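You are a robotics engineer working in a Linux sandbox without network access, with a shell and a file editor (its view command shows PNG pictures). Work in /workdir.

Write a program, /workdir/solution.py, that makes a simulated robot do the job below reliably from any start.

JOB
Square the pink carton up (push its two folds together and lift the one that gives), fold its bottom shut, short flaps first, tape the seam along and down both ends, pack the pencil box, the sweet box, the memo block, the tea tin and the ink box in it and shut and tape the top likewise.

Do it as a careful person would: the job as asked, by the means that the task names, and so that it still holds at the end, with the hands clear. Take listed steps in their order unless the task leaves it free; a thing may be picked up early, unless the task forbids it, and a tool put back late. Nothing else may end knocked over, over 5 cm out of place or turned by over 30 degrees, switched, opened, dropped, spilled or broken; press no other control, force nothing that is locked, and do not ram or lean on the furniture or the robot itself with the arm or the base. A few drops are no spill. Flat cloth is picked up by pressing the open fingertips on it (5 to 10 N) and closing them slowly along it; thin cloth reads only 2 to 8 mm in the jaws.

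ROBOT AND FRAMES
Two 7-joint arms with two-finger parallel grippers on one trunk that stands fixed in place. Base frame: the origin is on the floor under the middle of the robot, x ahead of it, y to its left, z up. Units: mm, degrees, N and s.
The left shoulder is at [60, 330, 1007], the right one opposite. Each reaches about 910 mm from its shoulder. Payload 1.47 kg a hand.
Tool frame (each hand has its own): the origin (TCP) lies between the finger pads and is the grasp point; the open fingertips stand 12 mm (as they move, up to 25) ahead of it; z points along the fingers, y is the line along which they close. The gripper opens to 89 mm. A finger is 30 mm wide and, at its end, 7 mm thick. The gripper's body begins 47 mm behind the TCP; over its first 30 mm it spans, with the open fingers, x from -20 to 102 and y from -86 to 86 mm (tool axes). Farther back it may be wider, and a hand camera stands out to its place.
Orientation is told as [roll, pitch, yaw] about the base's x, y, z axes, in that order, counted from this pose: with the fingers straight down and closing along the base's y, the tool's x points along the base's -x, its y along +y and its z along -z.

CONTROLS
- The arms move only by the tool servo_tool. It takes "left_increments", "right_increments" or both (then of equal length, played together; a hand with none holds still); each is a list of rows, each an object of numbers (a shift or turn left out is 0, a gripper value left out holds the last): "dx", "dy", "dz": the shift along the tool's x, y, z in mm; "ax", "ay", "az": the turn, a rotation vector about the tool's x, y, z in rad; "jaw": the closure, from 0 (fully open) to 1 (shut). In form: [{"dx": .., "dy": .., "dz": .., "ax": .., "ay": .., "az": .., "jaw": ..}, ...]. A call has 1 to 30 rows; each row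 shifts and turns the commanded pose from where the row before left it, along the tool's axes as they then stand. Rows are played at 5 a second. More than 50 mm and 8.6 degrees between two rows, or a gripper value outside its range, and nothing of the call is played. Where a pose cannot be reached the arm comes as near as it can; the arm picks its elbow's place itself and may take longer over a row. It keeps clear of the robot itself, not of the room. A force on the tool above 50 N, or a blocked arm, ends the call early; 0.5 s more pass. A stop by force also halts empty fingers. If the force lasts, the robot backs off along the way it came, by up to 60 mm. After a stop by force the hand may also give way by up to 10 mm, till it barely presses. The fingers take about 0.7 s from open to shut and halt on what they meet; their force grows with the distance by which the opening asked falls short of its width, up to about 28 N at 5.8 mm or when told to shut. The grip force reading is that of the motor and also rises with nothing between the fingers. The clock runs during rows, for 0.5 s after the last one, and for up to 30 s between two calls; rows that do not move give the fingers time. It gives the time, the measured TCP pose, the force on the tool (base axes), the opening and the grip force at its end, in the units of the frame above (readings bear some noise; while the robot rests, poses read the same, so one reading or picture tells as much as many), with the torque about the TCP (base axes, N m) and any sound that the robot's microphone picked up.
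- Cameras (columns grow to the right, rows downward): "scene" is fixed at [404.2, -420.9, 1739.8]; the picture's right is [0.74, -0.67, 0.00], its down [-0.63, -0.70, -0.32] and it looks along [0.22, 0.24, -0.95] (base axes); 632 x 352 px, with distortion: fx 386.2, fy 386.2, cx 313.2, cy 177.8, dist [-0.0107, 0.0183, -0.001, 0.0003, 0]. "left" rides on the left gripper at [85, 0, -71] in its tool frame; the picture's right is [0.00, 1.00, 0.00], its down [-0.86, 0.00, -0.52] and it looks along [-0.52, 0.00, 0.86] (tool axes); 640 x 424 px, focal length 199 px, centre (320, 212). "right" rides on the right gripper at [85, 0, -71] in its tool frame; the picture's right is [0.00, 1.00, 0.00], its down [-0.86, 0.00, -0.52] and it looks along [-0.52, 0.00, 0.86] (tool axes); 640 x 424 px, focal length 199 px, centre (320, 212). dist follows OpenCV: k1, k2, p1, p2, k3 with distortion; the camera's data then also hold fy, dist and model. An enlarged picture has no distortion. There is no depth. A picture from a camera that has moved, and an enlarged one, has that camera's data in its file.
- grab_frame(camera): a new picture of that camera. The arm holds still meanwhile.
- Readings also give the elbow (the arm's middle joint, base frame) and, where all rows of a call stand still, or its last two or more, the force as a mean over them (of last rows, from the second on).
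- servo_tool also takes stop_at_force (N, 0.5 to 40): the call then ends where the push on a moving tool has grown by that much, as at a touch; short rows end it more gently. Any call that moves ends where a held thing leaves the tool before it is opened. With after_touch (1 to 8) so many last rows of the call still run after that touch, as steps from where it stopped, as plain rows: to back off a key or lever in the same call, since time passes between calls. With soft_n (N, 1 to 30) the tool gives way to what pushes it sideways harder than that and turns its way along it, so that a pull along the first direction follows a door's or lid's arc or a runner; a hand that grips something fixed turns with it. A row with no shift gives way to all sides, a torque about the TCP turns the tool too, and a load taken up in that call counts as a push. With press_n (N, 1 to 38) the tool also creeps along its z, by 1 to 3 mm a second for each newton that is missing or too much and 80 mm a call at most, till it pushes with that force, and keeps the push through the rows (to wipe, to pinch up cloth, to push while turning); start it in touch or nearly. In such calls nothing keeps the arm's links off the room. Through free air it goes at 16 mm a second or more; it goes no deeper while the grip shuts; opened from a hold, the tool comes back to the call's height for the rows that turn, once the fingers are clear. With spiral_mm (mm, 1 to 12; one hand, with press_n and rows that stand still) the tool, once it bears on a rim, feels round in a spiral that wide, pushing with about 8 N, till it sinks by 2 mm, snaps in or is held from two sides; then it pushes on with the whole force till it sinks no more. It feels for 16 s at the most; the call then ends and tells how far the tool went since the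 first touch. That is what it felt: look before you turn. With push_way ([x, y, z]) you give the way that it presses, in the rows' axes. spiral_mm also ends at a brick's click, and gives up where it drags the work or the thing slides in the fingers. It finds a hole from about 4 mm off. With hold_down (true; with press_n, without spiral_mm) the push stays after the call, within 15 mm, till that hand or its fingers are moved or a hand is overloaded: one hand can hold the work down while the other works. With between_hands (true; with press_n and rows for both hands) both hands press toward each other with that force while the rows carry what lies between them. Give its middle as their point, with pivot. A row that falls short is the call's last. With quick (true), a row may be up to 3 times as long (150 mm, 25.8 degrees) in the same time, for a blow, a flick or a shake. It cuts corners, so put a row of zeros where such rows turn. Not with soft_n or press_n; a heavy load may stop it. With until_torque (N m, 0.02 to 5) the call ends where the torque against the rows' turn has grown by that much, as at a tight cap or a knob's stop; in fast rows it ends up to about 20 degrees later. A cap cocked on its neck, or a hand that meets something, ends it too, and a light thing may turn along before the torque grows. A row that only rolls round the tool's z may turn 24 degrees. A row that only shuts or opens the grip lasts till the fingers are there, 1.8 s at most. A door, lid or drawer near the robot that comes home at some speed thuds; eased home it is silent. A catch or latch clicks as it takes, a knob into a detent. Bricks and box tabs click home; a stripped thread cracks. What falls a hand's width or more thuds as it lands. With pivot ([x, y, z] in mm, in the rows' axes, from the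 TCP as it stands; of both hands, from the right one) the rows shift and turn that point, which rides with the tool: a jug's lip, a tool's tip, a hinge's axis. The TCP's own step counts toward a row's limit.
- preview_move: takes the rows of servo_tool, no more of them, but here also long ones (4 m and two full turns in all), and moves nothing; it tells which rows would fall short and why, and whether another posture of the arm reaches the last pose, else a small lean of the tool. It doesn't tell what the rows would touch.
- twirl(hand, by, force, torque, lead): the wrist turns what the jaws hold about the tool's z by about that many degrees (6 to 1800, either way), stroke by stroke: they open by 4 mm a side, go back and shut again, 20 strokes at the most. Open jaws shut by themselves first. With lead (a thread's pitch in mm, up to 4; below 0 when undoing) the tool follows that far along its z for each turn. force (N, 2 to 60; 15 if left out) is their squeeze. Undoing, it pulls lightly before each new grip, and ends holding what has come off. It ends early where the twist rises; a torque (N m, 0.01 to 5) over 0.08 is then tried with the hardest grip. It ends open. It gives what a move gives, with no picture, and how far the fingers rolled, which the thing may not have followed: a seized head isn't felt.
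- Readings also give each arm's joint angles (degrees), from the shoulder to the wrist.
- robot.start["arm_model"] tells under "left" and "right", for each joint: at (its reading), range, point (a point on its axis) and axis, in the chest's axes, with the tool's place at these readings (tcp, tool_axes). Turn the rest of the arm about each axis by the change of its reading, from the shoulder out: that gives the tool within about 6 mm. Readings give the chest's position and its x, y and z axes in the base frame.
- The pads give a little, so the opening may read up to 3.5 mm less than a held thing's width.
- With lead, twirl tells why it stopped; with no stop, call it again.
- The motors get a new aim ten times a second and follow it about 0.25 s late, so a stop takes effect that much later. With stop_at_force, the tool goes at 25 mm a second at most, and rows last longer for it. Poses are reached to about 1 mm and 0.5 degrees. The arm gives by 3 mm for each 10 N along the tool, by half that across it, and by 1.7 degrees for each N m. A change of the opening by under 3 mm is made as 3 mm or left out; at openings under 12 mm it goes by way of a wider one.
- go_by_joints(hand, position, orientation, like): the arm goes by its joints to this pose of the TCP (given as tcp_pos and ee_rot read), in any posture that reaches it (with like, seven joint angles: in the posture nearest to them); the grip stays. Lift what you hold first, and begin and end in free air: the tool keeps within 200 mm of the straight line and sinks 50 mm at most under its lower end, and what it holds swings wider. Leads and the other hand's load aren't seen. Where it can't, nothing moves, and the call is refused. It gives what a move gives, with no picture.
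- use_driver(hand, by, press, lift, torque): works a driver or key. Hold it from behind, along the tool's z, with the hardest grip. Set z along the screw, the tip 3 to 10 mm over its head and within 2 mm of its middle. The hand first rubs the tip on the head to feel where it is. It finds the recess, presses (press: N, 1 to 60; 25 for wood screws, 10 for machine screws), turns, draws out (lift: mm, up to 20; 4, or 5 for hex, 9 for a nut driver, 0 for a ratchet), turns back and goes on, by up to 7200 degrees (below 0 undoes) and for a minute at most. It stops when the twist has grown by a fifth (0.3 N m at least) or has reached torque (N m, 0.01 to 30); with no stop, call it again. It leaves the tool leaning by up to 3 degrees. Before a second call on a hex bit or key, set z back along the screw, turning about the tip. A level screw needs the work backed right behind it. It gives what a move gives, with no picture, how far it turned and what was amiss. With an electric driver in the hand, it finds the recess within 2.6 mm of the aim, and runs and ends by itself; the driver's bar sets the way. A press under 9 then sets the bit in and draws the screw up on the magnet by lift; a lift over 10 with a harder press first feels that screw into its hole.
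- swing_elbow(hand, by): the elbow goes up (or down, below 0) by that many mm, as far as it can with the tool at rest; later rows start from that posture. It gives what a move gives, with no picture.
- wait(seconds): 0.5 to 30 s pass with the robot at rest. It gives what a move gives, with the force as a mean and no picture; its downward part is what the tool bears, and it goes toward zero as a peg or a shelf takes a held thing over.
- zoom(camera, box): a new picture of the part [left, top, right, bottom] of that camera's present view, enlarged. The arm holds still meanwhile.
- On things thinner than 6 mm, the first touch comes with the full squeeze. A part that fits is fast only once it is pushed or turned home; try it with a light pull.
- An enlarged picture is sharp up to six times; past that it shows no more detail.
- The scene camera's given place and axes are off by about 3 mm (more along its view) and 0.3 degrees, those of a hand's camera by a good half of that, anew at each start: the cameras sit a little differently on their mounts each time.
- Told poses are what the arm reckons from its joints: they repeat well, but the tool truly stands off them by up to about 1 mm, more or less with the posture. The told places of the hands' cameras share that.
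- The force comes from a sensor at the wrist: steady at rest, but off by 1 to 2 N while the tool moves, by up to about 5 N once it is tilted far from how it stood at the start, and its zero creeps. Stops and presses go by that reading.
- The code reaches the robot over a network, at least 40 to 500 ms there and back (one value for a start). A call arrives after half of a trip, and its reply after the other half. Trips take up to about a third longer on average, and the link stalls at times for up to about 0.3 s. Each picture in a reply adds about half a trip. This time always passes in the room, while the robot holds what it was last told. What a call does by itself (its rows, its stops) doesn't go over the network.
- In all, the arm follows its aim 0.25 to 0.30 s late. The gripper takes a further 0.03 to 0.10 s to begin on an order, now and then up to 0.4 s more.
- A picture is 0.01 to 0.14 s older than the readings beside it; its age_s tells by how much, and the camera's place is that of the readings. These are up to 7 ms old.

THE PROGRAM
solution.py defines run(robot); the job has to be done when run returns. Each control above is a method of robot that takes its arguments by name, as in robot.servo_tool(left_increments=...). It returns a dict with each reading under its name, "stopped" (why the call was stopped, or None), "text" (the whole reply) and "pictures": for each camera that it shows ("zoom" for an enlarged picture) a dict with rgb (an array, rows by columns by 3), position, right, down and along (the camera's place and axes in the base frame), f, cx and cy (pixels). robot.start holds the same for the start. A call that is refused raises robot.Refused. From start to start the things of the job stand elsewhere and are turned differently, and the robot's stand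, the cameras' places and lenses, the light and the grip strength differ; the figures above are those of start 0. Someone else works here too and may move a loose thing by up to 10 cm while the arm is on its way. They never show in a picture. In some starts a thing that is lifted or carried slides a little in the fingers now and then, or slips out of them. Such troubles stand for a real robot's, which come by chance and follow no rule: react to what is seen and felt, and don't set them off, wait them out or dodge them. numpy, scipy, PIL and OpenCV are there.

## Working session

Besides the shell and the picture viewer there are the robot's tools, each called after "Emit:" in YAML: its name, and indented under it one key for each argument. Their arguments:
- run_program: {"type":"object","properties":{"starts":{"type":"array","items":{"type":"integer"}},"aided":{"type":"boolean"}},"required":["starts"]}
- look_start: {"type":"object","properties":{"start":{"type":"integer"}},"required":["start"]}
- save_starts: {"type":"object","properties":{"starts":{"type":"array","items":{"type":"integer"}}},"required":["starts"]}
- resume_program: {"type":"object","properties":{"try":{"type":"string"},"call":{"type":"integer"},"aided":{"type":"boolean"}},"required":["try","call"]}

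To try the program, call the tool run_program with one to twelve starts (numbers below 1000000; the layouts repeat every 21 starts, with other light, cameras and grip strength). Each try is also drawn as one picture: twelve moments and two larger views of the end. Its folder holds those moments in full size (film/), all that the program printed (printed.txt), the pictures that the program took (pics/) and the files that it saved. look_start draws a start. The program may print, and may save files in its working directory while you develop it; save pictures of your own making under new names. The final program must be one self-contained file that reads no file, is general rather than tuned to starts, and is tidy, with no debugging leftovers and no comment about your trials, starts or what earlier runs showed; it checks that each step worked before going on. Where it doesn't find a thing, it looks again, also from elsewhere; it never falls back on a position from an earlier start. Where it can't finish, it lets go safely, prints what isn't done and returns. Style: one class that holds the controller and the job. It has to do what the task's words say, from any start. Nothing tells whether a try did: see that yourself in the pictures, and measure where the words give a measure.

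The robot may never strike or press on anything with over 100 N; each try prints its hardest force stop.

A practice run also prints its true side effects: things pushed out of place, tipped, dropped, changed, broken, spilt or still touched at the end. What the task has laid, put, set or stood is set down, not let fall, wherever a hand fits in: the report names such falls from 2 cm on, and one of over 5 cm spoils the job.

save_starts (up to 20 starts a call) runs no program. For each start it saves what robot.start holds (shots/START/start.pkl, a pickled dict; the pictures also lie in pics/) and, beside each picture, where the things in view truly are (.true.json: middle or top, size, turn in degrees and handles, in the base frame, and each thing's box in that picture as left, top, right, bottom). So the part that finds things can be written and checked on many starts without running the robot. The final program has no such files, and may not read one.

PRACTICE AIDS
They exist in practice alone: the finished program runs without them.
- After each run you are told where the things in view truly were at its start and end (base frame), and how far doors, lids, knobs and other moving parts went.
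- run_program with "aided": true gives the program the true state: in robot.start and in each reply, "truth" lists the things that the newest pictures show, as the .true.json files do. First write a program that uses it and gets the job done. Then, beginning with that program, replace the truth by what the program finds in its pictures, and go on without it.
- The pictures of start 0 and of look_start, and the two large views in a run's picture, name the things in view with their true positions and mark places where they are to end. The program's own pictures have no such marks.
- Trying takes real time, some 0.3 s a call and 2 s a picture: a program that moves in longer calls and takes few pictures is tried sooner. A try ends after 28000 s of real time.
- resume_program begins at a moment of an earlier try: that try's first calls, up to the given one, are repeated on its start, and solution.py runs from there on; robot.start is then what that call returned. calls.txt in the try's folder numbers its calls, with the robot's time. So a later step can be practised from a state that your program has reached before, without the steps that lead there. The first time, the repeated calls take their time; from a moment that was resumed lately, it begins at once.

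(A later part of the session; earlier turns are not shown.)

```bash
cd /workdir; cat src/see.py
```

```text
    # ------------------------------------------------------------------ seeing

    def view(self, camera, points, margin=40):
        """An enlarged picture of the part of a camera's view in which these points lie."""
        lens = dict(self.robot.start["pictures"][camera])
        if camera in SIDE:
            (was, before), (position, axes) = self.start_pose[camera], self.pose(camera)
            turn = axes @ before.T
            lens.update({key: turn @ lens[key] for key in ("right", "down", "along")},
                        position=position + turn @ (lens["position"] - was))
        around = np.reshape(points, (-1, 1, 3)) + oblong(2 * margin, 2 * margin)
        pixels = project(lens, around.reshape(-1, 3))
        size = vec(*lens["rgb"].shape[1::-1])
        low = np.clip(pixels.min(axis=0), 0, size - 60)
        high = np.clip(pixels.max(axis=0), low + 50, size - 1)
        box = [int(value) for value in (*low, *high)]
        picture = self.robot.zoom(camera=camera, box=box)["pictures"]["zoom"]
        return self.tint(self.mounted(picture, self.mount[camera]))

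    @staticmethod
    def mounted(picture, error):
        """A picture whose camera is shifted (mm) and turned (degrees) along its own axes."""
        axes = np.column_stack([picture["right"], picture["down"], picture["along"]])
        right, down, along = (axes @ Rotation.from_rotvec(np.radians(error[3:])).as_matrix()).T
        return dict(picture, position=picture["position"] + axes @ error[:3],
                    right=right, down=down, along=along)

    def calibrate(self):
        """Find how the hand cameras sit on their mounts, from views of the room in four poses."""
        self.go_to_rest()
        self.mount["scene"] = np.zeros(6)
        scene = self.view("scene", GOODS_AREA)
        pictures = {hand: [] for hand in SIDE}
        for x, y, z, yaw, lean in ((440, 330, 330, -45, 45), (520, 220, 260, 5, 40),
                                   (440, 190, 340, 25, 60), (500, 300, 250, -25, 22)):
            poses = {hand: (vec(x, side * y, TABLE + z),
                            leaning(heading(side * yaw), lean, heading(side * yaw)), OPEN)
                     for hand, side in SIDE.items()}
            self.move(**poses, step=45)
            self.wait(0.6)
            for hand in SIDE:
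                pictures[hand].append(self.robot.zoom(camera=hand, box=[80, 0, 560, 300])["pictures"]["zoom"])
        for hand in SIDE:
            self.mount[hand] = self.mount_error(pictures[hand])
        self.find_table_edge()
        # The scene camera is shifted till it sees the goods where the left camera does.
        near, offsets = self.view("left", GOODS_AREA), []
        for name in GOODS:
            if self.find_good(scene, name):
                seen = self.goods[name][0]
                if self.find_good(near, name) and np.linalg.norm(self.goods[name][0] - seen) < 25:
                    offsets.append(self.goods[name][0] - seen)
        if offsets:
            self.mount["scene"][:3] = [np.median(offsets, axis=0) @ scene[axis]
                                       for axis in ("right", "down", "along")]
        self.goods.clear()
        self.go_to_rest()

    def mount_error(self, pictures):
        """The error of a mount under which the rays to the same spots meet best."""
        sift = cv2.SIFT_create(contrastThreshold=0.015, enable_precise_upscale=True)
        spots = [sift.detectAndCompute(cv2.cvtColor(picture["rgb"], cv2.COLOR_RGB2GRAY), None)
                 for picture in pictures]
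        pairs = []
        for i, j in combinations(range(len(pictures)), 2):
            matches = cv2.BFMatcher().knnMatch(spots[i][1], spots[j][1], k=2)
            pixels = np.array([(spots[i][0][best.queryIdx].pt, spots[j][0][best.trainIdx].pt)
                               for best, second in matches if best.distance < 0.8 * second.distance])
            if len(pixels):
                pairs.append((i, j, pixels[np.linalg.norm(pixels[:, 0] - pixels[:, 1], axis=1) > 5]))

        def skews(error):
            views = [self.mounted(picture, error) for picture in pictures]
            angles = []
            for i, j, pixels in pairs:
                base = views[j]["position"] - views[i]["position"]
                one, two = rays(views[i], pixels[:, 0]), rays(views[j], pixels[:, 1])
                spread = np.hypot(*(np.linalg.norm(np.cross(base, ray), axis=1) for ray in (one, two)))
                angles.append(np.degrees(np.cross(one, two) @ base / spread))
            return np.concatenate(angles)

        error, usual = np.zeros(6), vec(2, 2, 3, 0.25, 0.25, 0.25)
        if pairs:
            for limit in (1.0, 0.3):
                sound = np.abs(skews(error)) < limit
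                error = least_squares(lambda error: np.r_[skews(error)[sound] / (limit / 3), error / usual],
                                      error, loss="soft_l1").x
        return error

    def tint(self, picture):
        """Add each pixel's colour and brightness against the table's, and its place on it."""
        smooth = cv2.GaussianBlur(picture["rgb"].astype(np.float32), (0, 0), 1.0)
        light = np.log(smooth + 8)
        glare = smooth[..., 0] > np.percentile(smooth[..., 0], 99.7) - 6
        colour = light[..., 0] - light[..., 1] + 1j * (light[..., 2] - light[..., 1])
        rows, columns = np.indices(colour.shape)
        floor = on_plane(picture, np.stack([columns, rows], axis=-1), TABLE)
        bare = ((np.abs(floor[..., 0] - 700) < 195) & (floor[..., 1] > -650)
                & (floor[..., 1] < min(self.table_edge - 10, 480))
                & (colour.real + colour.imag < 0.2) & (colour.imag - colour.real < 0.35)
                & (light[..., 1] > 4.4))
        bare = next(part for part in (bare & ~glare, bare, bare | True) if part.sum() > 1000)
        table = np.median(colour.real[bare]) + 1j * np.median(colour.imag[bare])
        return dict(picture, colour=colour - table, floor=floor, glare=glare,
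                    light=light[..., 1] - np.median(light[..., 1][bare]))

    @staticmethod
    def scale(picture, point):
        """Millimetres to a pixel at a point."""
        return max((point - picture["position"]) @ picture["along"], 30) / picture["f"]

    @staticmethod
    def coloured(picture, name):
        colour = picture["colour"]
        red, blue = colour.real, colour.imag
        if name == "carton":
            # Sun and shade trade red for blue, so their sum tells pink best.
            mask = ((red + blue > np.where(picture["glare"], 0.11, 0.21))
                    & (blue > 0.2 * red - 0.03) & (blue < 0.3) & (red < 0.62))
        elif name == "sweet box":
            # White is only a little bluer than the table next to it, and so are some shadows.
            bare = np.float32((np.abs(colour) < 0.12) & (blue < 0.04))
            reach = (int(0.2 * picture["f"]),) * 2
            table = cv2.blur(blue * bare, reach) / (cv2.blur(bare, reach) + 0.02)
            least = 0.056 - 0.08 * np.minimum(picture["light"], 0)
            mask = (blue - table > least) & (np.abs(colour) < 0.25) & (picture["light"] > -0.7)
        else:
            direction, tolerance, least, most = COLOURS[name]
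            mask = ((np.abs(wrap(np.angle(colour, deg=True) - direction)) < tolerance)
                    & (np.abs(colour) > least) & (np.abs(colour) < most))
        return mask.astype(np.uint8)

    @staticmethod
    def blobs(mask, speck, gap):
        """The outlines in a mask, largest first, less specks and gaps of so many pixels."""
        for action, size in ((cv2.MORPH_OPEN, speck), (cv2.MORPH_CLOSE, gap)):
            disc = cv2.getStructuringElement(cv2.MORPH_ELLIPSE, (int(size / 2) * 2 + 1,) * 2)
            mask = cv2.morphologyEx(mask, action, disc)
        outlines = cv2.findContours(mask, cv2.RETR_EXTERNAL, cv2.CHAIN_APPROX_NONE)[0]
        return sorted(outlines, key=cv2.contourArea, reverse=True)

    @staticmethod
    def filled(picture, outlines):
        mask = np.zeros(picture["colour"].shape, np.uint8)
        for outline in outlines:
            cv2.fillPoly(mask, [np.int32(np.round(outline * 8))], 1, shift=3)
        return mask

    @staticmethod
    def distances(mask):
        """Each pixel's distance from the mask's border, below zero inside."""
        outside, inside = (cv2.distanceTransform(part, cv2.DIST_L2, 5) for part in (1 - mask, mask))
        return np.clip(np.where(mask, 0.5 - inside, outside - 0.5), -300, 300)

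    def fit(self, sights, panels, guess, slack):
        """Fit a shape's values so that the outline of its panels runs along the masks' borders.

        A sight is (picture, mask, weight).  Also gives the share of the outline that agrees.
        """
        shares = np.linspace(0.06, 0.94, 8)[:, None, None, None]

        def edges(values):
            corners = panels(values)
            return (corners + shares * (np.roll(corners, 1, axis=1) - corners)).reshape(-1, 3)

        def read(field, pixels):
            return map_coordinates(field, pixels.T[::-1], order=1, mode="nearest")

        values = guess = np.array(guess, float)
        middle = edges(values).mean(axis=0)
        fields = [self.distances(mask) * self.scale(picture, middle) for picture, mask, _ in sights]
        weights = [weight for *_, weight in sights]
        for tolerance in (15, 5, 2):
            rims = []
            for picture, mask, _ in sights:
                drawn = self.distances(self.filled(picture, project(picture, panels(values))))
                pixels = project(picture, edges(values))
                rims.append((read(drawn, pixels) > -1.3) & (pixels > 2).all(axis=1)
                            & (pixels < vec(*mask.shape[::-1]) - 3).all(axis=1))

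            def gaps(values):
                points = edges(values)
                return [read(field, project(sight[0], points[rim]))
                        for sight, field, rim in zip(sights, fields, rims)]

            def misses(values):
                return np.concatenate([weight * gap for weight, gap in zip(weights, gaps(values))]
                                      + [(values - guess) / slack])

            values = least_squares(misses, values, loss="cauchy", f_scale=tolerance,
                                   ftol=1e-3, max_nfev=25).x
        agree = np.concatenate([np.abs(gap) * weight < 3 for weight, gap in zip(weights, gaps(values))])
        return values, agree.mean() if agree.size > 12 else 0.0

    def find_table_edge(self):
        """The first sharp step in colour, going left over the table, that runs all along it."""
        xs, ys = np.arange(520, 860, 4.0), np.arange(180, 640, 2.0)
        grid = np.stack(np.broadcast_arrays(xs[:, None], ys, TABLE), axis=-1)
        for camera in ("left", "scene"):
            picture = self.view(camera, grid[::20, ::20], 10)
            pixels = project(picture, grid).astype(np.float32)
            rgb = cv2.remap(np.log(picture["rgb"].astype(np.float32) + 8), pixels[..., 0],
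                            pixels[..., 1], cv2.INTER_LINEAR, borderMode=cv2.BORDER_REPLICATE)
            step = np.percentile(np.abs(rgb[:, 4:] - rgb[:, :-4]).sum(axis=2), 35, axis=0)
            found = np.flatnonzero(step > 0.25)
            if found.size:
                self.table_edge = ys[2 + found[0] + np.argmax(step[found[0]:found[0] + 6])]
                return
        raise RuntimeError("the table's left edge was not seen")

    def good_panels(self, name, size):
        round_ = name == "tea tin" and size[0] == size[1]
        return solid(circle(size[0] / 2) if round_ else oblong(*size[:2]), size[2])

    def good_outlines(self, picture, name):
        """The convex outlines in a picture that have a good's colour and about its size."""
        mask = self.coloured(picture, name)
        if name == "sweet box":
            # White also shows on the labels of the others.
            others = [outline for other in GOODS if other != name
                      for outline in self.good_outlines(picture, other)]
            mask &= self.distances(self.filled(picture, others)) > 2
        rows, columns = mask.shape
        pixel = self.scale(picture, picture["floor"][rows // 2, columns // 2])
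        length, width, _ = GOODS[name]
        patches = []
        for outline in self.blobs(mask, (3 if name == "sweet box" else 2) / pixel, 5 / pixel)[:25]:
            hull = cv2.convexHull(outline)[:, 0]
            points = on_plane(picture, hull, TABLE + 15)
            middle = (points.min(axis=0) + points.max(axis=0)) / 2
            if 470 < middle[0] < 1000 and -500 < middle[1] < self.table_edge + 15:
                patches.append((cv2.contourArea(np.float32(points[:, :2])), middle, hull))
        patches.sort(key=lambda patch: -patch[0])
        outlines = []
        while patches:
            # A label may cut the colour into pieces.
            area, middle, _ = patches[0]
            near = [patch[0] >= 0.1 * area and np.linalg.norm(patch[1] - middle) < 0.8 * length
                    for patch in patches]
            hull = cv2.convexHull(np.vstack([patch[2] for patch in compress(patches, near)]))[:, 0]
            patches = [patch for patch, taken in zip(patches, near) if not taken]
            area = cv2.contourArea(np.float32(on_plane(picture, hull, TABLE + 15)[:, :2]))
            whole = (hull > 0).all() and (hull < (columns - 1, rows - 1)).all()
            if whole and 0.45 < area / (length * width) < 4.5:
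                outlines.append(hull)
        return outlines

    def find_good(self, picture, name, rough=False):
        """Fit a good, lying on its base or on its side, in a picture; True if it is there.

        A `rough` picture only overrules what is known if the good has clearly moved.
        """
        length, width, height = GOODS[name]
        best = 0.6, None, None
        for outline in self.good_outlines(picture, name)[:4]:
            if self.on_carton(picture, outline):
                continue
            sights = [(picture, self.filled(picture, [outline]), 1.0)]
            (x, y), sides, yaw = cv2.minAreaRect(
                np.float32(on_plane(picture, outline, TABLE + height / 2)[:, :2]))
            yaw += 90 * (sides[0] < sides[1])
            turns = (0, 30, 60) if length == width and name != "tea tin" else (0,)
            # An unlikely place or side has to fit all the better.
            astray = 0.3 * (np.linalg.norm(self.goods[name][0] - (x, y, TABLE)) > 140
                            if name in self.goods else x > 915)
            options = [((length, width, height), turn, astray) for turn in turns]
            options += [((length, height, width), turn, astray + 0.15 + 0.1 * rough) for turn in (0, 90)]
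            for size, turn, doubt in options:
                if best[0] > 1 - doubt:
                    break
                panels = self.good_panels(name, size)
                values, agree = self.fit(sights, lambda values: placed(panels, *values),
                                         (x, y, yaw + turn), 100)
< truncated lines 274-309 >
...t")
            self.packed.append(name)

    def is_flat(self):
        return self.angle < 18

    def on_carton(self, picture, outline):
        """Whether an outline lies within that of the opened carton."""
        column, row = outline.mean(axis=0).astype(int)
        return not self.is_flat() and self.filled(picture, project(picture, self.shape))[row, column]

    def sight_good(self, name):
        """Look at a good from close by; False if it is clearly not there.

        A pale good hardly shows in a bleached picture; the view from above then stands.
        """
        picture = self.view("left", self.goods[name][0], 130)
        faint = name in PALE_GOODS and (picture["rgb"].min(axis=2) > 245).mean() > 0.1
        return self.find_good(picture, name, rough=faint) or faint

    @staticmethod
    def tube_panels(x, y, yaw, angle):
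        """The carton lying on its front wall, whose middle is at x, y, and open by an angle."""
        rise = vec(150 * cos(angle), 0, 150 * sin(angle) + 3)
        left, right = vec(LEFT_FOLD, 0, 1.5), vec(105, 0, 1.5)
        panels = []
        for start, end in ((left, right), (right, right + rise - 3 * X),
                           (right + rise - 3 * X, left + rise), (left + rise, left)):
            for inset, half in ((0, LONG_HINGE), (3, LONG_HINGE + FLAP)):
                near, far = start + inset * unit(end - start), end - inset * unit(end - start)
                panels.append([near - half * Y, far - half * Y, far + half * Y, near + half * Y])
        return placed(np.array(panels), x, y, yaw)

    @staticmethod
    def box_panels(level, x, y, yaw, *angles):
        """The standing carton; the angles are those of its upper flaps, in turn from the far one."""
        walls = oblong(2 * HALF_LONG + 2, 2 * HALF_WIDE + 2) + (level - LONG_HINGE) * Z
        panels = list(solid(walls, LONG_HINGE + SHORT_HINGE))
        for turn, angle in zip(range(0, 360, 90), angles):
            out, across = heading(turn), heading(turn + 90)
            half, span, hinge = ((HALF_WIDE, 102, LONG_HINGE) if turn % 180
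                                 else (HALF_LONG, 72, SHORT_HINGE))
            root = half * out + (level + hinge) * Z
            foot = half * out + max(level - hinge - FLAP, 2) * Z
            for tip in (root + FLAP * (Z * cos(angle) - out * sin(angle)), foot):
                panels.append([root - span * across, root + span * across,
                               tip + span * across, tip - span * across])
        return placed(np.array(panels), x, y, yaw)

    def pink_sight(self, camera, panels, margin, weight=1.0):
        """A camera's sight of the pink patches that belong to a carton expected as `panels`."""
        picture = self.view(camera, panels, margin)
        pixel = self.scale(picture, panels.mean(axis=(0, 1)))
        expected = self.filled(picture, project(picture, panels))
        red, blue = picture["colour"].real, picture["colour"].imag
        # Sun bleaches the carton nearly white, and the vivid goods' patterns blur to pink.
        bleached = picture["glare"] & (blue > 0.08) & (red + blue > 0.04)
        vivid = np.uint8((red > 0.62) | (blue > 0.3))
        mask = self.coloured(picture, "carton") & (expected | (self.distances(vivid) * pixel > 7))
        mask |= bleached & (self.distances(expected) * pixel < 14)
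        outlines = self.blobs(mask, 3 / pixel, 7 / pixel)
        outlines = [outline for outline in outlines
                    if (self.filled(picture, [outline]) & expected).sum() * pixel ** 2 > 1500]
        return picture, self.filled(picture, outlines), weight

    def watch(self, way=Y):
        """Hold both hands high beside the carton, their cameras toward it."""
        poses = {}
        centre = np.clip(self.centre, vec(520, -130, TABLE), vec(660, 60, TABLE))
        for hand, side in SIDE.items():
            out = side * way
            position = np.minimum(centre + 250 * out + 370 * Z, vec(610, np.inf, np.inf))
            poses[hand] = position, leaning(-out, 38, out), OPEN
            self.prepare(hand, [poses[hand][:2]])
        self.move(**poses, step=45)
        for hand in SIDE:
            self.settle(hand)

    def fit_carton(self, panels, angles=(), slack=60):
        """Measure the carton's place and yaw with all three cameras; gives its angles and the sights."""
        guess = vec(*self.centre[:2], self.yaw, *angles)
        for margin in (70, 140):
            picture, mask, _ = scene = self.pink_sight("scene", panels(*guess), margin, 0.2)
            if mask.any():
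                expected = self.filled(picture, project(picture, panels(*guess)))
                height = panels(*guess)[..., 2].mean()
                seen, was = (on_plane(picture, np.argwhere(part).mean(axis=0)[::-1], height)
                             for part in (mask, expected))
                if np.linalg.norm(seen - was) > 25:
                    guess[:2] += (seen - was)[:2]
            sights = [scene] + [self.pink_sight(hand, panels(*guess), margin) for hand in SIDE]
            for turn in (0, 25, -25):
                start = guess + turn * (np.arange(len(guess)) == 2)
                values, agree = self.fit(sights, lambda values: panels(*values), start, slack)
                if agree > 0.6:
                    self.centre, self.yaw = vec(*values[:2], TABLE), values[2]
                    self.shape = panels(*values)
                    return values[3:], sights
        raise RuntimeError("the carton is not seen as it should be")

    def still_there(self):
        """Whether nothing of the carton shows outside of where it was last seen."""
        picture, mask, _ = self.pink_sight("scene", self.shape, 110)
        pixel = self.scale(picture, self.shape.mean(axis=(0, 1)))
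        outside = self.distances(self.filled(picture, project(picture, self.shape))) * pixel > 15
        return (mask & outside & ~picture["glare"]).sum() * pixel ** 2 < 1500

    def find_flat(self):
        """Find the middle of the flat carton's front wall, and its yaw."""
        area = vec(680, -150, TABLE) + oblong(460, 900)
        for camera in ("scene", "right", "left"):
            if camera == "right":
                self.watch()
            picture = self.view(camera, area)
            for outline in self.blobs(self.coloured(picture, "carton"), 3, 5)[:3]:
                points = on_plane(picture, outline[:, 0], TABLE + 6)
                (x, y), sides, yaw = cv2.minAreaRect(np.float32(points[:, :2]))
                if abs(max(sides) - 357) < 35 and abs(min(sides) - 250) < 35:
                    self.yaw = wrap(yaw + 90 * (sides[0] > sides[1]), 180) - 90
                    self.centre = vec(x, y, TABLE) - heading(self.yaw) * (LEFT_FOLD + RIGHT_FOLD) / 2
                    return
        raise RuntimeError("the flat carton was not found")

    def look_at_tube(self, angle):
        """Measure the lying carton, which is open by about that angle."""
        self.watch()
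        (self.angle,), _ = self.fit_carton(self.tube_panels, [angle])
        self.look_again = partial(self.look_at_tube, self.angle)

    def look_at_end(self):
        """Measure the carton that stands on one end, its open top toward the robot."""
        panels = solid(oblong(2 * LONG_HINGE + FLAP, 2 * HALF_WIDE + 2) - FLAP / 2 * X, 2 * HALF_LONG + 2)
        self.watch()
        self.fit_carton(partial(placed, panels))
        self.look_again = self.look_at_end

    def look_at_box(self, level, short, long):
        """Measure the standing carton, whose upper flaps should be at these angles.

        Gives the angles that suit the pictures best, in turn from the far flap.
        """
        self.watch(self.sides())
        panels = partial(self.box_panels, level)
        angles, sights = self.fit_carton(panels, (short, long) * 2, vec(60, 60, 30, 4, 4, 4, 4))

        def shape(flap, angle):
            return panels(*self.centre[:2], self.yaw, *angles[:flap], angle, *angles[flap + 1:])

        def misfit(flap, angle):
            return 4 * abs(angle - angles[flap]) + sum(
                (self.filled(picture, project(picture, shape(flap, angle))) != mask).sum()
                * self.scale(picture, self.centre + level * Z) ** 2 for picture, mask, _ in sights)

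        for flap in (1, 3, 0, 2):
            angles[flap] = min([angles[flap], *range(-70, 91, 8)], key=partial(misfit, flap))
        self.shape = shape(0, angles[0])
        self.flaps, self.look_again = angles, partial(self.look_at_box, level, short, long)
        return angles

    def gun_parts(self, picture):
        """The blue patches that may be the gun's hub, with its side, and its handle, with its yaw."""
        hubs, handles = [], []
        for outline in self.blobs(self.coloured(picture, "tape gun"), 3, 5)[:8]:
            points = on_plane(picture, outline[:, 0], TABLE + GUN_HEIGHT + 20)
            (x, y), sides, yaw = cv2.minAreaRect(np.float32(points[:, :2]))
            if 35 < max(sides) < 95 and not 30 < min(sides) < 55:
                hubs.append((vec(x, y, TABLE), outline, 1 if min(sides) > 30 else -1))
            elif 12 < min(sides) < 48 and 95 < max(sides) < 160:
                handles.append((vec(x, y, TABLE), outline, yaw + 90 * (sides[0] < sides[1])))
        return hubs, handles

    def gun_seen(self, picture):
        """The lying tape gun, by its two blue parts; or None.

        Gives the middle of its handle, its yaw, and 1 if its roll lies on top, else -1.
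        """
        for (hub, round_outline, side), (handle, long_outline, _) in product(*self.gun_parts(picture)):
            if side > 0:
                parts = circle(HUB_RADIUS) + HUB, oblong(126, 17.5) + vec(7, -1, -15)
                reach, askew = 127, 12
            else:
                # The side plate hides most of the hub and a part of the handle.
                parts = circle(HUB_RADIUS)[14:23] + HUB * (1, -1, 1), oblong(108, 17.5) + vec(-2, 1, -23)
                reach, askew = 142, -21
            if abs(np.linalg.norm(hub - handle) - reach) < 20:
                panels = np.concatenate([solid(parts[0], 0.5), solid(parts[1], 30)]) + GUN_HEIGHT * Z
                sights = [(picture, self.filled(picture, [round_outline, long_outline]), 1.0)]
                values, agree = self.fit(sights, lambda values: placed(panels, *values),
                                         (*handle[:2], bearing(hub - handle) - askew), 100)
                if agree > 0.6:
                    return vec(*values[:2], TABLE), values[2], side
        return None

    def standing_gun(self, pictures):
        """A tape gun that stands on its edge, by its handle, which rises toward the head; or None."""
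        handles = [(picture, *handle) for picture in pictures for handle in self.gun_parts(picture)[1]]
        sights = [(picture, self.filled(picture, [outline]), 1.0) for picture, _, outline, _ in handles]
        frame = turned(Y, -21) @ turned(X, -90)
        panels = solid(oblong(126, 17.5) + vec(7, -1, -15), 30) @ frame.T + 32 * Z
        fits = [self.fit(sights, lambda values: placed(panels, *values), (*middle[:2], yaw + turn), 100)
                for _, middle, _, yaw in handles[:2] for turn in (0, 180)]
        values, agree = max(fits, key=lambda fit: fit[1], default=(None, 0))
        return (vec(*values[:2], TABLE), values[2], 0) if agree > 0.5 else None

    def find_gun(self):
        """Look down on the table's right part, from one place after another.

        Gives the middle of the gun's handle, its yaw, and its side: 0 if it stands on its edge.
        """
        pictures = []
        for x, y in ((560, -560), (560, -330), (540, -720), (640, -450), (560, -100)):
            pose = vec(x, y, TABLE + 300), leaning(X, GUN_SLANT, X)
            self.prepare("right", [pose])
            self.move(right=pose + (OPEN,), step=45)
            for camera in ("right", "scene"):
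                pictures.append(self.view(camera, vec(720, y, TABLE) + oblong(520, 640)))
                if found := self.gun_seen(pictures[-1]):
                    return found
        found = self.standing_gun(pictures[::2])
        self.require(found, "the tape gun was not found")
        return found

    def sight_gun(self, middle, yaw):
        found = self.gun_seen(self.view("right", middle + np.outer((-60, 180), heading(yaw)), 140))
        return found[:2] if found and found[2] > 0 else None

    def sight_grip(self):
        """Where the right hand holds the gun: along it, over its middle plane, and the slant."""
        position, axes = self.pose("right")

        def hub(values):
            point, slant = self.gun_grip(np.eye(3), values[3] * Y, values[:3])
            return position + (solid(circle(HUB_RADIUS) + HUB, 0.5) - point) @ slant @ axes.T

        expected = vec(*self.grip + self.grip_error, 0)
        picture = self.view("right", hub(expected), 70)
        outlines = self.blobs(self.coloured(picture, "tape gun"), 3, 5)[:1]
        for droop in (0, 20, -15):
            values, agree = self.fit([(picture, self.filled(picture, outlines), 3.0)], hub,
                                     expected + droop * vec(0, 0.8, 1, 0), 20)
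            if agree > 0.7 and abs(values[3]) < 8:
                return values[:3]
        return None

    def tape_runs(self, picture, start, end, across):
        """Whether a strip of tape lies without a gap between two points of the carton."""
        line = np.linspace(start, end, int(np.linalg.norm(end - start) / 2))
        pixels = project(picture, line[:, None] + np.outer(np.arange(-50, 51), across))
        pixels = pixels.astype(np.float32)
        pink = cv2.remap(self.coloured(picture, "carton"), pixels[..., 0], pixels[..., 1],
                         cv2.INTER_NEAREST, borderValue=1)
        return bool(((pink == 0).sum(axis=1) > 30).all())

    def is_taped(self, level):
        """Look along the seam and at both ends."""
        if self.look_at_box(level, 90, 90)[1::2].min() < 75:
            return False
        along = heading(self.yaw)
        left = np.cross(Z, along)
        top = self.centre + (level + LONG_HINGE + 1.5) * Z
        far, near = top + (HALF_LONG + 1.5) * along, top - (HALF_LONG + 1.5) * along
        if not self.tape_runs(self.view("left", [far, near], 70), far - 5 * along, near + 5 * along, left):
            return False
        for edge, offset, turn, lean in ((far, vec(90, -110, 45), -15, 0),
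                                         (near, vec(-170, -130, 90), -143, 22)):
            outward = heading(self.yaw + turn)
            pose = top + turned(Z, self.yaw) @ offset, leaning(-outward, lean, outward)
            self.prepare("right", [pose])
            self.move(right=pose + (OPEN,), step=40)
            picture = self.view("right", [edge, edge - 60 * Z], 60)
            if not self.tape_runs(picture, edge - 12 * Z, edge - 40 * Z, left):
                return False
        return True
```

```bash
cd /workdir; sed -n 270,325p src/see.py; cat src/head.py
```

```text
                    break
                panels = self.good_panels(name, size)
                values, agree = self.fit(sights, lambda values: placed(panels, *values),
                                         (x, y, yaw + turn), 100)
                if agree - doubt > best[0]:
                    best = agree - doubt, values, size
        _, values, size = best
        if size is None:
            return False
        centre = vec(*values[:2], TABLE)
        if not (rough and name in self.goods and np.linalg.norm(centre - self.goods[name][0]) < 12):
            self.goods[name], self.size[name] = (centre, values[2]), size
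        return True

    def look_down(self, point, height=300):
        """The left camera's picture of the table round a point."""
        way = unit((point - self.shoulder("left")) * (1, 1, 0))
        pose = point + height * Z - 130 * way, leaning(way, 35, way)
        self.prepare("left", [pose])
        self.move(left=pose + (OPEN,), step=45)
        return self.view("left", point, 260)

    def survey_goods(self):
        """Find the goods that are not packed yet, from above and, if need be, from close by."""
        self.go_to_rest()
        picture = self.view("scene", GOODS_AREA)
        missing = [name for name in GOODS
                   if name not in self.packed and not self.find_good(picture, name, rough=True)]
        spots = [self.goods[name][0] for name in missing if name in self.goods]
        for spot in spots + [vec(x, y, TABLE) for x, y in ((660, 140), (640, 330), (690, -40))]:
            if missing:
                picture = self.look_down(np.minimum(spot, (720, np.inf, np.inf)))
                missing = [name for name in missing if not self.find_good(picture, name)]
        for name in missing:
            # Only a good that slipped out over the carton can be in it.
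            self.require(name in self.goods and np.linalg.norm(self.goods[name][0] - self.centre) < 170,
                         f"the {name} was not found")
            picture = self.look_down(self.centre, 340)
            self.require(any(self.on_carton(picture, outline)
                             for outline in self.good_outlines(picture, name)), f"the {name} is lost")
            self.packed.append(name)

    def is_flat(self):
        return self.angle < 18

    def on_carton(self, picture, outline):
        """Whether an outline lies within that of the opened carton."""
        column, row = outline.mean(axis=0).astype(int)
        return not self.is_flat() and self.filled(picture, project(picture, self.shape))[row, column]

    def sight_good(self, name):
        """Look at a good from close by; False if it is clearly not there.

        A pale good hardly shows in a bleached picture; the view from above then stands.
        """
        picture = self.view("left", self.goods[name][0], 130)
"""Square up the pink carton, tape its bottom, pack five goods and tape its top.

Lengths are in mm and angles in degrees.  A pose is (TCP position, tool axes as
columns); a waypoint is a pose, with the wanted opening as an optional third item.
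"""
import re
from collections import namedtuple
from contextlib import suppress
from functools import partial
from itertools import combinations, compress, product

import cv2
import numpy as np
from scipy.ndimage import map_coordinates
from scipy.optimize import least_squares
from scipy.spatial.transform import Rotation

X, Y, Z = np.eye(3)
SIDE = {"left": 1, "right": -1}
LEVEL_TOOL = np.diag([-1.0, 1.0, -1.0])     # tool axes at roll = pitch = yaw = 0
OPEN = 88.7
HAND_CAMERA = np.array([85.0, 0.0, -71.0])
TABLE = 740.0
ATTEMPTS = 7

# The carton, between the middles of its boards.
HALF_LONG, HALF_WIDE, FLAP = 106.5, 77.0, 74.0
SHORT_HINGE, LONG_HINGE = 47.0, 51.0        # from the middle of the walls
ON_FLAPS, ON_BOTTOM = 126.0, 52.5           # height of that middle over the table
LEFT_FOLD, RIGHT_FOLD = -105.0, 251.7       # lying flat, from the middle of the front wall

# Where the work is done: both arms reach all round the carton there.
FLAT_SPOT = np.array([630.0, -36.0, TABLE])
BOX_SPOT = np.array([608.0, -48.0, TABLE])
SEAM_SPOT = np.array([630.0, -48.0, TABLE])
PACKING_SPOT = np.array([598.0, -30.0, TABLE])
GUN_SPOT = np.array([625.0, -440.0, TABLE])
GOODS_AREA = np.array([[x, y, TABLE] for x in (480, 920) for y in (-200, 500)])
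SEAM_YAW = -15.0
SPLAY = 48.0

GOODS = {"pencil box": (125, 40, 22), "sweet box": (78, 42, 26), "memo block": (52, 52, 30),
         "tea tin": (54, 54, 38), "ink box": (42, 42, 40)}
PALE_GOODS = ("sweet box", "memo block")

# Where the goods wait: x and the distance from the table's left edge, and the same for
# a table too narrow for two rows.
PARKING = {"pencil box": ((728, 45), (728, 45)), "sweet box": ((548, 45), (548, 45)),
           "memo block": ((626, 45), (626, 45)), "tea tin": ((715, 130), (832, 45)),
           "ink box": ((560, 130), (893, 45))}

# In the carton's axes: where a good is set down, the hand's place then, the side that has
# room for its camera, and how far the good is pushed afterwards.  The hand only fits in
# near the middle, and the tall goods have to stay clear of the arcs of the short flaps.
PACKING = {
    "pencil box": ((-8, 0, 7.5), (-14, 0), (1, 0), (0, -48)),
    "sweet box": ((-25, 30, 7.5), (-25, 36), (0, -1), (-49, 0)),
    "memo block": ((24, 38, 7.5), (24, 36), (0, -1), (50, 0)),
    "tea tin": ((-2, 37, 3.5), (-2, 36), (0, -1), None),
    "ink box": ((-2, -44, 29.5), (-2, -38), (0, 1), None),
}

# Points on the outside of a hand, in its own axes.
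HAND = np.array([[0, 80, -40], [0, -80, -40], [110, 0, -60], [110, 0, -93], [-58, 0, -78]]
                + [[x, y, z] for x in (-40, 40) for y in (-45, 45) for z in (-60, -130, -200)])

# Colours in the plane of log(red / green) and log(blue / green), seen from the table's
# colour: direction, its tolerance, and the least and the greatest distance.
COLOURS = {"tape gun": (133, 22, 0.35, 3), "ink box": (62, 18, 0.28, 2), "tea tin": (6, 12, 0.27, 3),
           "memo block": (198, 28, 0.12, 1), "pencil box": (-89, 23, 0.16, 3)}

# The tape gun lying on its side: x along the handle to the head, z up, from the handle's middle.
GUN_HEIGHT = 29.0
GUN_SLANT = 42.0
GUN_GRIP = np.array([40.0, 4.0, GUN_SLANT])  # the TCP's x and z, and the hand's slant
HUB, HUB_RADIUS = np.array([130.5, 26.0, 25.0]), 35.5
ROLLER = np.array([234.0, -35.0, 0.0])
ROLLER_RADIUS = 12.0
GUN_GIVE = np.array([0.5, 1.7, 1.7])         # mm that the roller gives for each N
WALL_PUSH, TOP_PUSH = 6.5, 8.0              # N; tape only sticks under a firm roller

# The hand's way when it turns the gun over: from the handle's middle, height, and lean.
SOMERSAULT = ((-30, 31, 55), (0, 170, 25), (30, 268, -5), (30, 295, -35), (30, 290, -62), (40, 268, -62),
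              (93, 243, -62), (130, 215, -60), (165, 175, -48), (192, 122, -35), (205, 37, -15))


# The camera's side of the hand, its lean that way, and the fingertips' place: from the good's
# middle toward that side, and over its bottom.
Grasp = namedtuple("Grasp", "way tilt offset height")


def vec(*items):
    return np.array(items, float)


def sin(angle):
    return np.sin(np.radians(angle))


def cos(angle):
    return np.cos(np.radians(angle))


def unit(v):
    return np.asarray(v, float) / np.linalg.norm(v)


def heading(angle):
    return vec(cos(angle), sin(angle), 0)


def bearing(v):
    return np.degrees(np.arctan2(v[1], v[0]))


def wrap(angle, period=360):
    return (angle + period / 2) % period - period / 2


def turned(axis, angle):
    return Rotation.from_rotvec(unit(axis) * np.radians(angle)).as_matrix()


def tool_axes(z, x):
    """Axes with the fingers along z and the camera's side as near to x as can be."""
    z = unit(z)
    x = unit(x - z * (x @ z))
    return np.column_stack([x, np.cross(z, x), z])


def leaning(way, angle, camera):
    """Axes of a hand that points down and, by that angle, along a level way."""
    return tool_axes(-Z * cos(angle) + way * sin(angle), camera)


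def tip_at(point, axes, edge=0.0, opening=30.0):
    """The pose that puts the fingertips, or their edge at tool x = edge, at a point."""
    swing = (opening / 2 - 8.2) / 55
    ahead = 25.5 - 55 * (1 - np.sqrt(1 - swing ** 2))
    return point - axes @ vec(edge, 0, ahead), axes


def raised(pose, by):
    return pose[0] + by * Z, pose[1]


def drawn_back(pose, by):
    return pose[0] - by * pose[1][:, 2], pose[1]


def between(start, end, share):
    twist = Rotation.from_matrix(start[1].T @ end[1]).as_rotvec()
    axes = start[1] @ Rotation.from_rotvec(twist * share).as_matrix()
    return start[0] + (end[0] - start[0]) * share, axes


def steps(start, end, step, turn):
    """How many equal steps lead from one pose to another."""
    angle = np.degrees(Rotation.from_matrix(start[1].T @ end[1]).magnitude())
    return max(1, int(np.ceil(max(np.linalg.norm(end[0] - start[0]) / step, angle / turn))))


def project(picture, points):
    """The pixels of points, counted so that a pixel's middle is a whole number."""
    seen = (points - picture["position"]) @ np.column_stack(
        [picture["right"], picture["down"], picture["along"]])
    flat = seen[..., :2] / np.maximum(seen[..., 2:], 10)
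    return picture["f"] * flat + vec(picture["cx"], picture["cy"]) - 0.5


def rays(picture, pixels):
    flat = (pixels + 0.5 - vec(picture["cx"], picture["cy"])) / picture["f"]
    ways = flat @ np.array([picture["right"], picture["down"]]) + picture["along"]
    return ways / np.linalg.norm(ways, axis=-1, keepdims=True)


def on_plane(picture, pixels, height):
    """The points at a height that these pixels show."""
    ways = rays(picture, pixels)
    return picture["position"] + ways * ((height - picture["position"][2])
                                         / np.minimum(ways[..., 2:], -1e-3))


def prism(ring, rise):
    """The four-cornered side panels of a prism over a ring of points."""
    ahead = np.roll(ring, 1, axis=0)
    return np.stack([ring, ahead, ahead + rise, ring + rise], axis=1)


def oblong(length, width):
    return np.array([[1, 1, 0], [-1, 1, 0], [-1, -1, 0], [1, -1, 0]]) * vec(length, width, 0) / 2


def circle(radius):
    return radius * np.array([heading(angle) for angle in range(0, 360, 15)])


def solid(ring, height):
    """The panels of an upright solid, with a fan of them for its top."""
    top = ring + height * Z
    fan = np.stack([top, np.roll(top, 1, axis=0)] + 2 * [top * 0 + top.mean(axis=0)], axis=1)
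    return np.concatenate([prism(ring, height * Z), fan])


def placed(panels, x, y, yaw):
    return panels @ turned(Z, yaw).T + vec(x, y, TABLE)
```

```bash
cd /workdir; sed -n 1,330p src/job.py
```

```text
    # ------------------------------------------------------- handling the goods

    def grasp_pose(self, name, centre, grasp):
        """The left hand's pose with its fingers on the sides of a good that stands at `centre`."""
        way, tilt, offset, height = grasp
        point = (centre + way * (offset + 0.12 * tilt)
                 + Z * (max(4.0, height - 0.2 * abs(tilt)) + 16 * abs(sin(tilt))))
        return tip_at(point, leaning(way, tilt, way), opening=self.size[name][1])

    def pick_path(self, name, grasp):
        """From a look straight down on a good, by way of its grasp, to the lift."""
        centre = self.goods[name][0]
        position, axes = pose = self.grasp_pose(name, centre, grasp)
        beyond = (position + axes @ HAND_CAMERA - centre) @ grasp.way - 15
        return [(position + 120 * Z - beyond * grasp.way, axes), raised(pose, 50), pose,
                raised(pose, 50)]

    def grasp_ways(self, name, yaw):
        length, width, _ = self.size[name]
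        period = 180 if length != width else 30 if name == "tea tin" else 90
        return [heading(yaw + turn) for turn in range(0, 360, period)]

    def gap(self, points, but):
        """The least distance from points on the table to the other goods and the carton."""
        things = [(*self.goods[name], self.size[name][:2]) for name in self.goods
                  if name != but and name not in self.packed]
        if self.is_flat():
            things.append((self.centre + heading(self.yaw) * (LEFT_FOLD + RIGHT_FOLD) / 2,
                           self.yaw, (RIGHT_FOLD - LEFT_FOLD, 2 * (LONG_HINGE + FLAP))))
        else:
            things.append((self.centre, self.yaw, (2 * HALF_LONG, 2 * HALF_WIDE)))
        beyond = np.concatenate([np.abs((points - centre) @ turned(Z, yaw))[:, :2] - vec(*size) / 2
                                 for centre, yaw, size in things])
        return (np.linalg.norm(np.maximum(beyond, 0), axis=1) + np.minimum(beyond.max(axis=1), 0)).min()

    def room_for(self, name, centre, yaw, fingers=True):
        """The gap round a good at this place, and round the fingers that grip it there."""
        length, width, _ = self.size[name]
        points = [(x * length / 2, y * width / 2, 0) for x in np.linspace(-1, 1, 7) for y in (-1, 0, 1)]
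        if fingers:
            points += [(x, y * (width / 2 + 20), 0) for x in (-16, 0, 16) for y in (-1, 1)]
        return self.gap(centre + np.array(points) @ turned(Z, yaw).T, name)

    def finger_room(self, name, way):
        reach = self.size[name][1] / 2 + 20
        points = [way * x + np.cross(Z, way) * y for x in (-16, 0, 16) for y in (-reach, reach)]
        return self.gap(self.goods[name][0] + np.array(points), name)

    def clear_of_carton(self, path, splay=50):
        """Whether the hand keeps off the carton, whose flaps stand out so far, at these poses."""
        if self.is_flat():
            return True
        points = np.concatenate([position + HAND @ axes.T for position, axes in path])
        u, v, z = np.abs((points - self.centre) @ turned(Z, self.yaw)).T
        return not ((u < HALF_LONG + 8) & (v < np.clip(z - 18, 85, 85 + splay)) & (z < 180)).any()

    def choose_grasp(self, name, after, tilts, offset=0.0, height=None):
        """The left hand's easiest grasp of a good, given the poses `after` it; or None."""
        height = self.size[name][2] - 26 if height is None else height
        for tilt in tilts:
            options = []
            for way in self.grasp_ways(name, self.goods[name][1]):
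                grasp, room = Grasp(way, tilt, offset, height), self.finger_room(name, way)
                path = self.pick_path(name, grasp)
                if room > 1 and self.clear_of_carton(path):
                    ease = self.best_posture("left", path + after(grasp), wide=False)[0]
                    options.append((ease - 2 * max(0, 10 - room), grasp))
            ease, grasp = max(options, key=lambda option: option[0], default=(-np.inf, None))
            if ease > 20:
                return grasp
        return None

    def pick(self, name, grasp, after):
        """Look at a good from close by and, if it lies as expected, grip it."""
        expected, size, path = self.goods[name][0], self.size[name], self.pick_path(name, grasp)
        self.prepare("left", path + after(grasp), plain=True)
        self.move(left=path[0] + (OPEN,), step=45)
        self.settle("left")
        self.require(self.sight_good(name) or self.attempt > 2, f"the {name} is not seen")
        centre, yaw = self.goods[name]
        ways = self.grasp_ways(name, yaw)
        way = grasp.way if len(ways) > 4 else max(ways, key=lambda other: other @ grasp.way)
        self.require(np.linalg.norm(centre - expected) < 25 and way @ grasp.way > cos(15)
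                     and size == self.size[name], f"the {name} lies otherwise than thought")
        pose = self.grasp_pose(name, centre, grasp._replace(way=way))
        self.move(left=[raised(pose, 65) + (size[1] + 20,), raised(pose, 42)])
        self.require(not self.move(left=pose, step=5, touch=5), "the fingers met something")
        self.require(abs(self.jaws("left", 0) - size[1]) < 6, f"the {name} was missed")
        self.load["left"], self.grasp = name, grasp

    def lower(self, pose):
        """Lower the left hand's load to a pose; gives how far over that it met something."""
        touched = self.move(left=raised(pose, -10), step=4, touch=3)
        self.require(not self.lost("left"), "a held thing slipped out")
        self.require(touched, "a good found nothing to stand on")
        return self.pose("left")[0][2] - pose[0][2]

    def let_go(self, hand, opening):
        self.load[hand] = None
        self.jaws(hand, opening)

    def drag(self, hand, start, goal, opening):
        """Press the fingertips on a flat thing and slide it over the table, if it is felt there."""
        self.prepare(hand, [raised(start, 100), start, goal, raised(goal, 100)])
        self.move(**{hand: [raised(start, 100) + (opening,), raised(start, 24)]}, step=45)
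        self.settle(hand)
        if self.move(**{hand: raised(start, -10)}, step=3, touch=3):
            depth = self.pose(hand)[0][2] - start[0][2] - 2.5
            self.move(**{hand: [raised(start, depth), raised(goal, depth)]}, step=14, turn=3)
        self.move(**{hand: [raised(self.aim[hand], 15), raised(self.aim[hand], 100)]}, step=25)
        self.settle(hand)

    def free_shifts(self, name, toward):
        """The shifts that are open to a good; first those into free room and toward a point."""
        centre, yaw = self.goods[name]
        least = min(6, self.room_for(name, centre, yaw, False) - 1)

        def is_open(shift):
            x, y, _ = centre + shift
            return x > 530 and y < self.table_edge - 40 and all(
                self.room_for(name, centre + share * shift, yaw, False) > least
                for share in np.linspace(0.1, 1, 7))

        def cost(shift):
            end = centre + shift
            return np.linalg.norm(end - toward) + 200 * (self.room_for(name, end, yaw) < 6)

        shifts = [far * heading(angle) for angle in range(0, 360, 15) for far in (120, 60, 30)]
        return sorted(filter(is_open, shifts), key=cost)

    def slide_good(self, name, toward):
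        """Slide a good that cannot be gripped where it lies."""
        centre, yaw = self.goods[name]
        length, width, height = self.size[name]
        frame, shifts = turned(Z, yaw), self.free_shifts(name, toward)[:2]
        for rim, turn, shift, tilt, hand in product((width / 2, 6), (0, -50), shifts, (20, 42, 58), SIDE):
            limit = vec(length / 2 - rim, width / 2 - rim, 0)
            point = centre + frame @ np.clip((self.shoulder(hand) - centre) @ frame, -limit, limit)
            outward = heading(bearing(point - self.shoulder(hand)) + turn * SIDE[hand])
            start = tip_at(point + height * Z, leaning(outward, tilt, outward), -16)
            goal = start[0] + shift, start[1]
            path = [raised(start, 100), start, goal]
            if (self.clear_of_carton(path)
                    and self.best_posture(hand, path, wide=False)[0] > (10 if rim > 6 else -100)):
                return self.drag(hand, start, goal, 22 if rim > 6 else 0)
        raise RuntimeError(f"the {name} is out of reach")

    def parking_spot(self, name):
        x, inset = PARKING[name][int(self.table_edge < 305)]
        return vec(x, self.table_edge - inset, TABLE)

    def free_spots(self, name, spots):
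        return [spot for spot in spots if self.room_for(name, spot, 0) > 5]

    def spots_at_hand(self, name):
        """Spots beside the carton at which the left hand can grip a good from straight above."""
        spots = [vec(x, self.table_edge - inset, TABLE) for inset in (45, 130) for x in (640, 560, 710)]
        return [spot for spot in [self.parking_spot(name)] + spots if spot[0] < 760 and spot[1] > 170]

    def stand_at(self, spot):
        """Stand the good in the left hand on a spot, lengthwise along the table's left edge."""
        name, (position, axes) = self.load["left"], self.aim["left"]
        pose = self.grasp_pose(name, spot, self.grasp._replace(way=X))
        height = max(position[2] - pose[0][2], 60)
        self.move(left=[(vec(*position[:2], pose[0][2] + height), axes), raised(pose, height),
                        raised(pose, 44)], step=25)
        self.require(self.lower(pose) < 15, "something is in the way")
        self.let_go("left", self.size[name][1] + 20)
        self.goods[name] = spot, 0.0
        self.move(left=raised(pose, 100))

    def park(self, name, spots):
        """Move a good to the first of some spots that is free and in reach, else slide it."""
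        spots = [spot for spot in self.free_spots(name, spots)
                 if np.linalg.norm(spot - self.goods[name][0]) > 16]
        for spot in spots if self.attempt % 3 < 2 or self.is_flat() else []:
            def after(grasp):
                pose = self.grasp_pose(name, spot, grasp._replace(way=X))
                return [raised(pose, 60), pose]

            if grasp := self.choose_grasp(name, after, (0, 15, 28, 42, -20)):
                self.pick(name, grasp, after)
                return self.stand_at(spot)
        self.slide_good(name, spots[0] if spots and not self.is_flat() else vec(620, 190, TABLE))
        self.survey_goods()

    def clear_table(self):
        """Move the goods out of the way of the carton and the hands."""
        self.find_flat()
        self.survey_goods()
        tries = dict.fromkeys(GOODS, 0)
        by_the_way = [vec(x, y, TABLE) for y in (110, 40, 180) for x in (680, 580)]
        while waiting := [name for name in GOODS
                          if np.linalg.norm(self.goods[name][0] - self.parking_spot(name)) > 16]:
            name = min(waiting, key=lambda name: (
                np.linalg.norm(self.goods[name][0] - self.shoulder("left")) + 100 * tries[name]
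                + 400 * (self.room_for(name, self.parking_spot(name), 0) <= 5)))
            tries[name] += 1
            self.require(tries[name] < 7, f"the {name} could not be moved aside")
            self.park(name, [self.parking_spot(name)] + by_the_way)

    # ---------------------------------------------------------------- squaring

    def confirm_carton(self):
        """A last glance from above; fresh measurements overrule it if it objects time and again."""
        self.require(self.attempt > 3 or self.still_there(), "the carton is not where it was seen")

    def close_in(self, **ways):
        """Go the last stretch to the carton by feel, and make sure that nobody has moved it."""
        touched = self.move(**ways, step=15, touch=8)
        self.require(not touched, "a hand met the carton too early")
        self.confirm_carton()

    def bring_flat_carton(self):
        """Slide the flat carton to the working place."""
        def fingers(point, yaw):
            return tip_at(point + 105 * heading(yaw) + 9 * Z, tool_axes(-Z, heading(yaw + 90)),
                          opening=OPEN)

        for _ in range(6):
            self.go_to_rest()
            self.find_flat()
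            if np.linalg.norm(self.centre - FLAT_SPOT) < 20 and abs(self.yaw + 90) < 7:
                return self.look_at_tube(2)
            self.drag("right", fingers(self.centre, self.yaw), fingers(FLAT_SPOT, -90), OPEN)
        raise RuntimeError("the flat carton could not be brought within reach")

    def fold_pose(self, angle, squeeze, lift, across=0.0):
        """The right fingers at the right fold of the carton, when that is open by `angle`."""
        along = heading(self.yaw)
        point = (self.centre + along * (RIGHT_FOLD - squeeze - 150 * (1 - cos(angle)))
                 + Z * (lift + 150 * (sin(angle) - sin(2))) + across * np.cross(Z, along))
        return tip_at(point, tool_axes(-Z, along), -16, 44)

    def push_folds(self, height):
        """Push the two folds together, and lift the right one from that height over the table."""
        along, right = heading(self.yaw), self.fold_pose

        def left(squeeze, lift, lean=2):
            point = self.centre + along * (LEFT_FOLD + squeeze) + Z * (lift + 32 * (sin(lean) - sin(2)))
            return tip_at(point, leaning(along, lean, -along), -16, 44)

        self.move(left=[left(-30, 200) + (44,), left(-12, 70), left(-12, 25)],
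                  right=[right(2, -30, 200) + (44,), right(2, -12, 70), right(2, -12, 25)])
        self.close_in(left=left(-12, 8), right=right(2, -12, 8))
        self.require(self.move(left=left(-12, -6), step=1.5, touch=2), "the table was not felt")
        low = self.pose("left")[0][2] - left(0, 0)[0][2] + 0.8
        self.require(self.move(right=right(2, -12, -6), step=1.5, touch=2), "the table was not felt")
        high = self.pose("right")[0][2] - right(2, 0, 0)[0][2] + height
        plan = ((2, -8), (2, 8), (4, 12), (4, 26), (7, 25), (10, 22), (15, 16), (22, 11), (32, 8))
        self.move(left=[left(squeeze, low) for _, squeeze in plan],
                  right=[right(angle, squeeze, high - max(0, angle - 15) / 6)
                         for angle, squeeze in plan], step=4)
        if abs(self.force("left") @ along) < 14:
            # The fold has given way.
            plan = ((45, 4, 2), (55, 3, 2), (66, 2, 10), (77, 2, 18), (87, 2, 24))
            lefts = [left(squeeze + 1, low, lean) for _, squeeze, lean in plan]
            rights = [right(angle, squeeze, high - 3 - angle / 22) for angle, squeeze, _ in plan]
            self.move(left=lefts, right=rights, step=6)
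            self.wait(7)
            self.move(left=lefts[::-1] + [left(0, low)] * 2,
                      right=[right(angle, squeeze, high - 6) for angle, squeeze in
                             ((82, 0), (77, 0), (66, 0), (55, 0), (45, -2), (35, -5), (25, -12))],
                      step=8)
            self.angle = 31.0
        self.move(left=[left(-14, low + 2), left(-20, 200)],
                  right=[right(25, -25, high), right(25, -35, 160)], step=20)

    def open_tube(self):
        if self.is_flat():
            self.bring_flat_carton()
            self.push_folds((7.5, 9.5, 6.0)[self.attempt % 3])
            self.look_at_tube(self.angle)
        self.require(not self.is_flat(), "the carton did not open")

    def square_up(self):
        """Pin the lowest flap and bend the carton well past square, so that it stays square."""
        along = heading(self.yaw)
        across = np.cross(Z, along)
        pinning = leaning(across, 65, Z)

        def pin(back, lift):
            return tip_at(self.centre + 20 * along - back * across + lift * Z, pinning, -16, 35)

        def wall(angle):
            point = (self.centre + along * (105 + 133 * cos(angle)) - 20 * across
                     + Z * (1.5 + 133 * sin(angle)))
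            return tip_at(point, tool_axes(-Z, along), -16, 44)

        def fold(angle, squeeze=0, lift=-14):
            return self.fold_pose(angle, squeeze, lift, -20)

        entry = [(self.centre - 190 * along - 230 * across + 260 * Z, pinning), pin(215, 110),
                 pin(180, 35), pin(170, 14), pin(112, 11)]
        self.prepare("left", entry)
        self.move(left=[entry[0] + (35,)] + entry[1:3], right=[fold(20, -25, 150) + (44,), fold(20, -20, 60)])
        self.close_in(left=entry[3:], right=[fold(20, -18, 35), fold(20, -14)])
        self.require(self.move(left=pin(112, -8), step=3, touch=4), "the flap was not felt")
        self.move(left=raised(self.pose("left"), -14))
        self.move(right=[fold(angle) for angle in range(20, 86, 5)]
                  + [wall(angle) for angle in range(95, 136, 5)], step=10)
        self.wait(8)
        self.move(right=[wall(angle) for angle in range(130, 89, -10)]
                  + [fold(angle, -3) for angle in (80, 70, 60)] + [fold(60, -30, 127)], step=15)
        self.move(left=[pin(112, 13), pin(200, 30), entry[1], entry[0]], step=25)
        self.look_at_tube(90)
        self.require(self.angle > 70, "the carton does not stay square")

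    # ---------------------------------------------------------- turning it over

    def roll_over(self, start, goal, ways, half, rolls, swing):
        """Clamp the carton between both hands and roll it about the line between them.

        `start` and `goal` are that line's middle, `ways` its yaws, `swing` its top height.
        """
        def pose(hand, share, gap, height):
            line = heading(ways[0] + (ways[1] - ways[0]) * share)
            out = SIDE[hand] * line
            axes = turned(line, rolls[0] + (rolls[1] - rolls[0]) * share) @ leaning(-out, 60, Z)
            middle = start + (goal - start) * share
            return tip_at(vec(*middle[:2], height) + out * (half + gap), axes, 16, 45)

        top = TABLE + swing
        arc = [(0, start[2] + 20), (0.15, top - 8), (0.3, top), (0.5, top + 2), (0.7, top),
               (0.85, top - 8), (1, goal[2] + 15), (1, goal[2] + 2)]
        for hand in SIDE:
            self.prepare(hand, [pose(hand, 0, 110, TABLE + 280), pose(hand, 0, 50, start[2])]
                         + [pose(hand, share, 0, height) for share, height in arc]
                         + [pose(hand, 1, 110, TABLE + 280)])
        self.move(**{hand: [pose(hand, 0, 110, TABLE + 280) + (53,), pose(hand, 0, 95, start[2] + 50)]
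```

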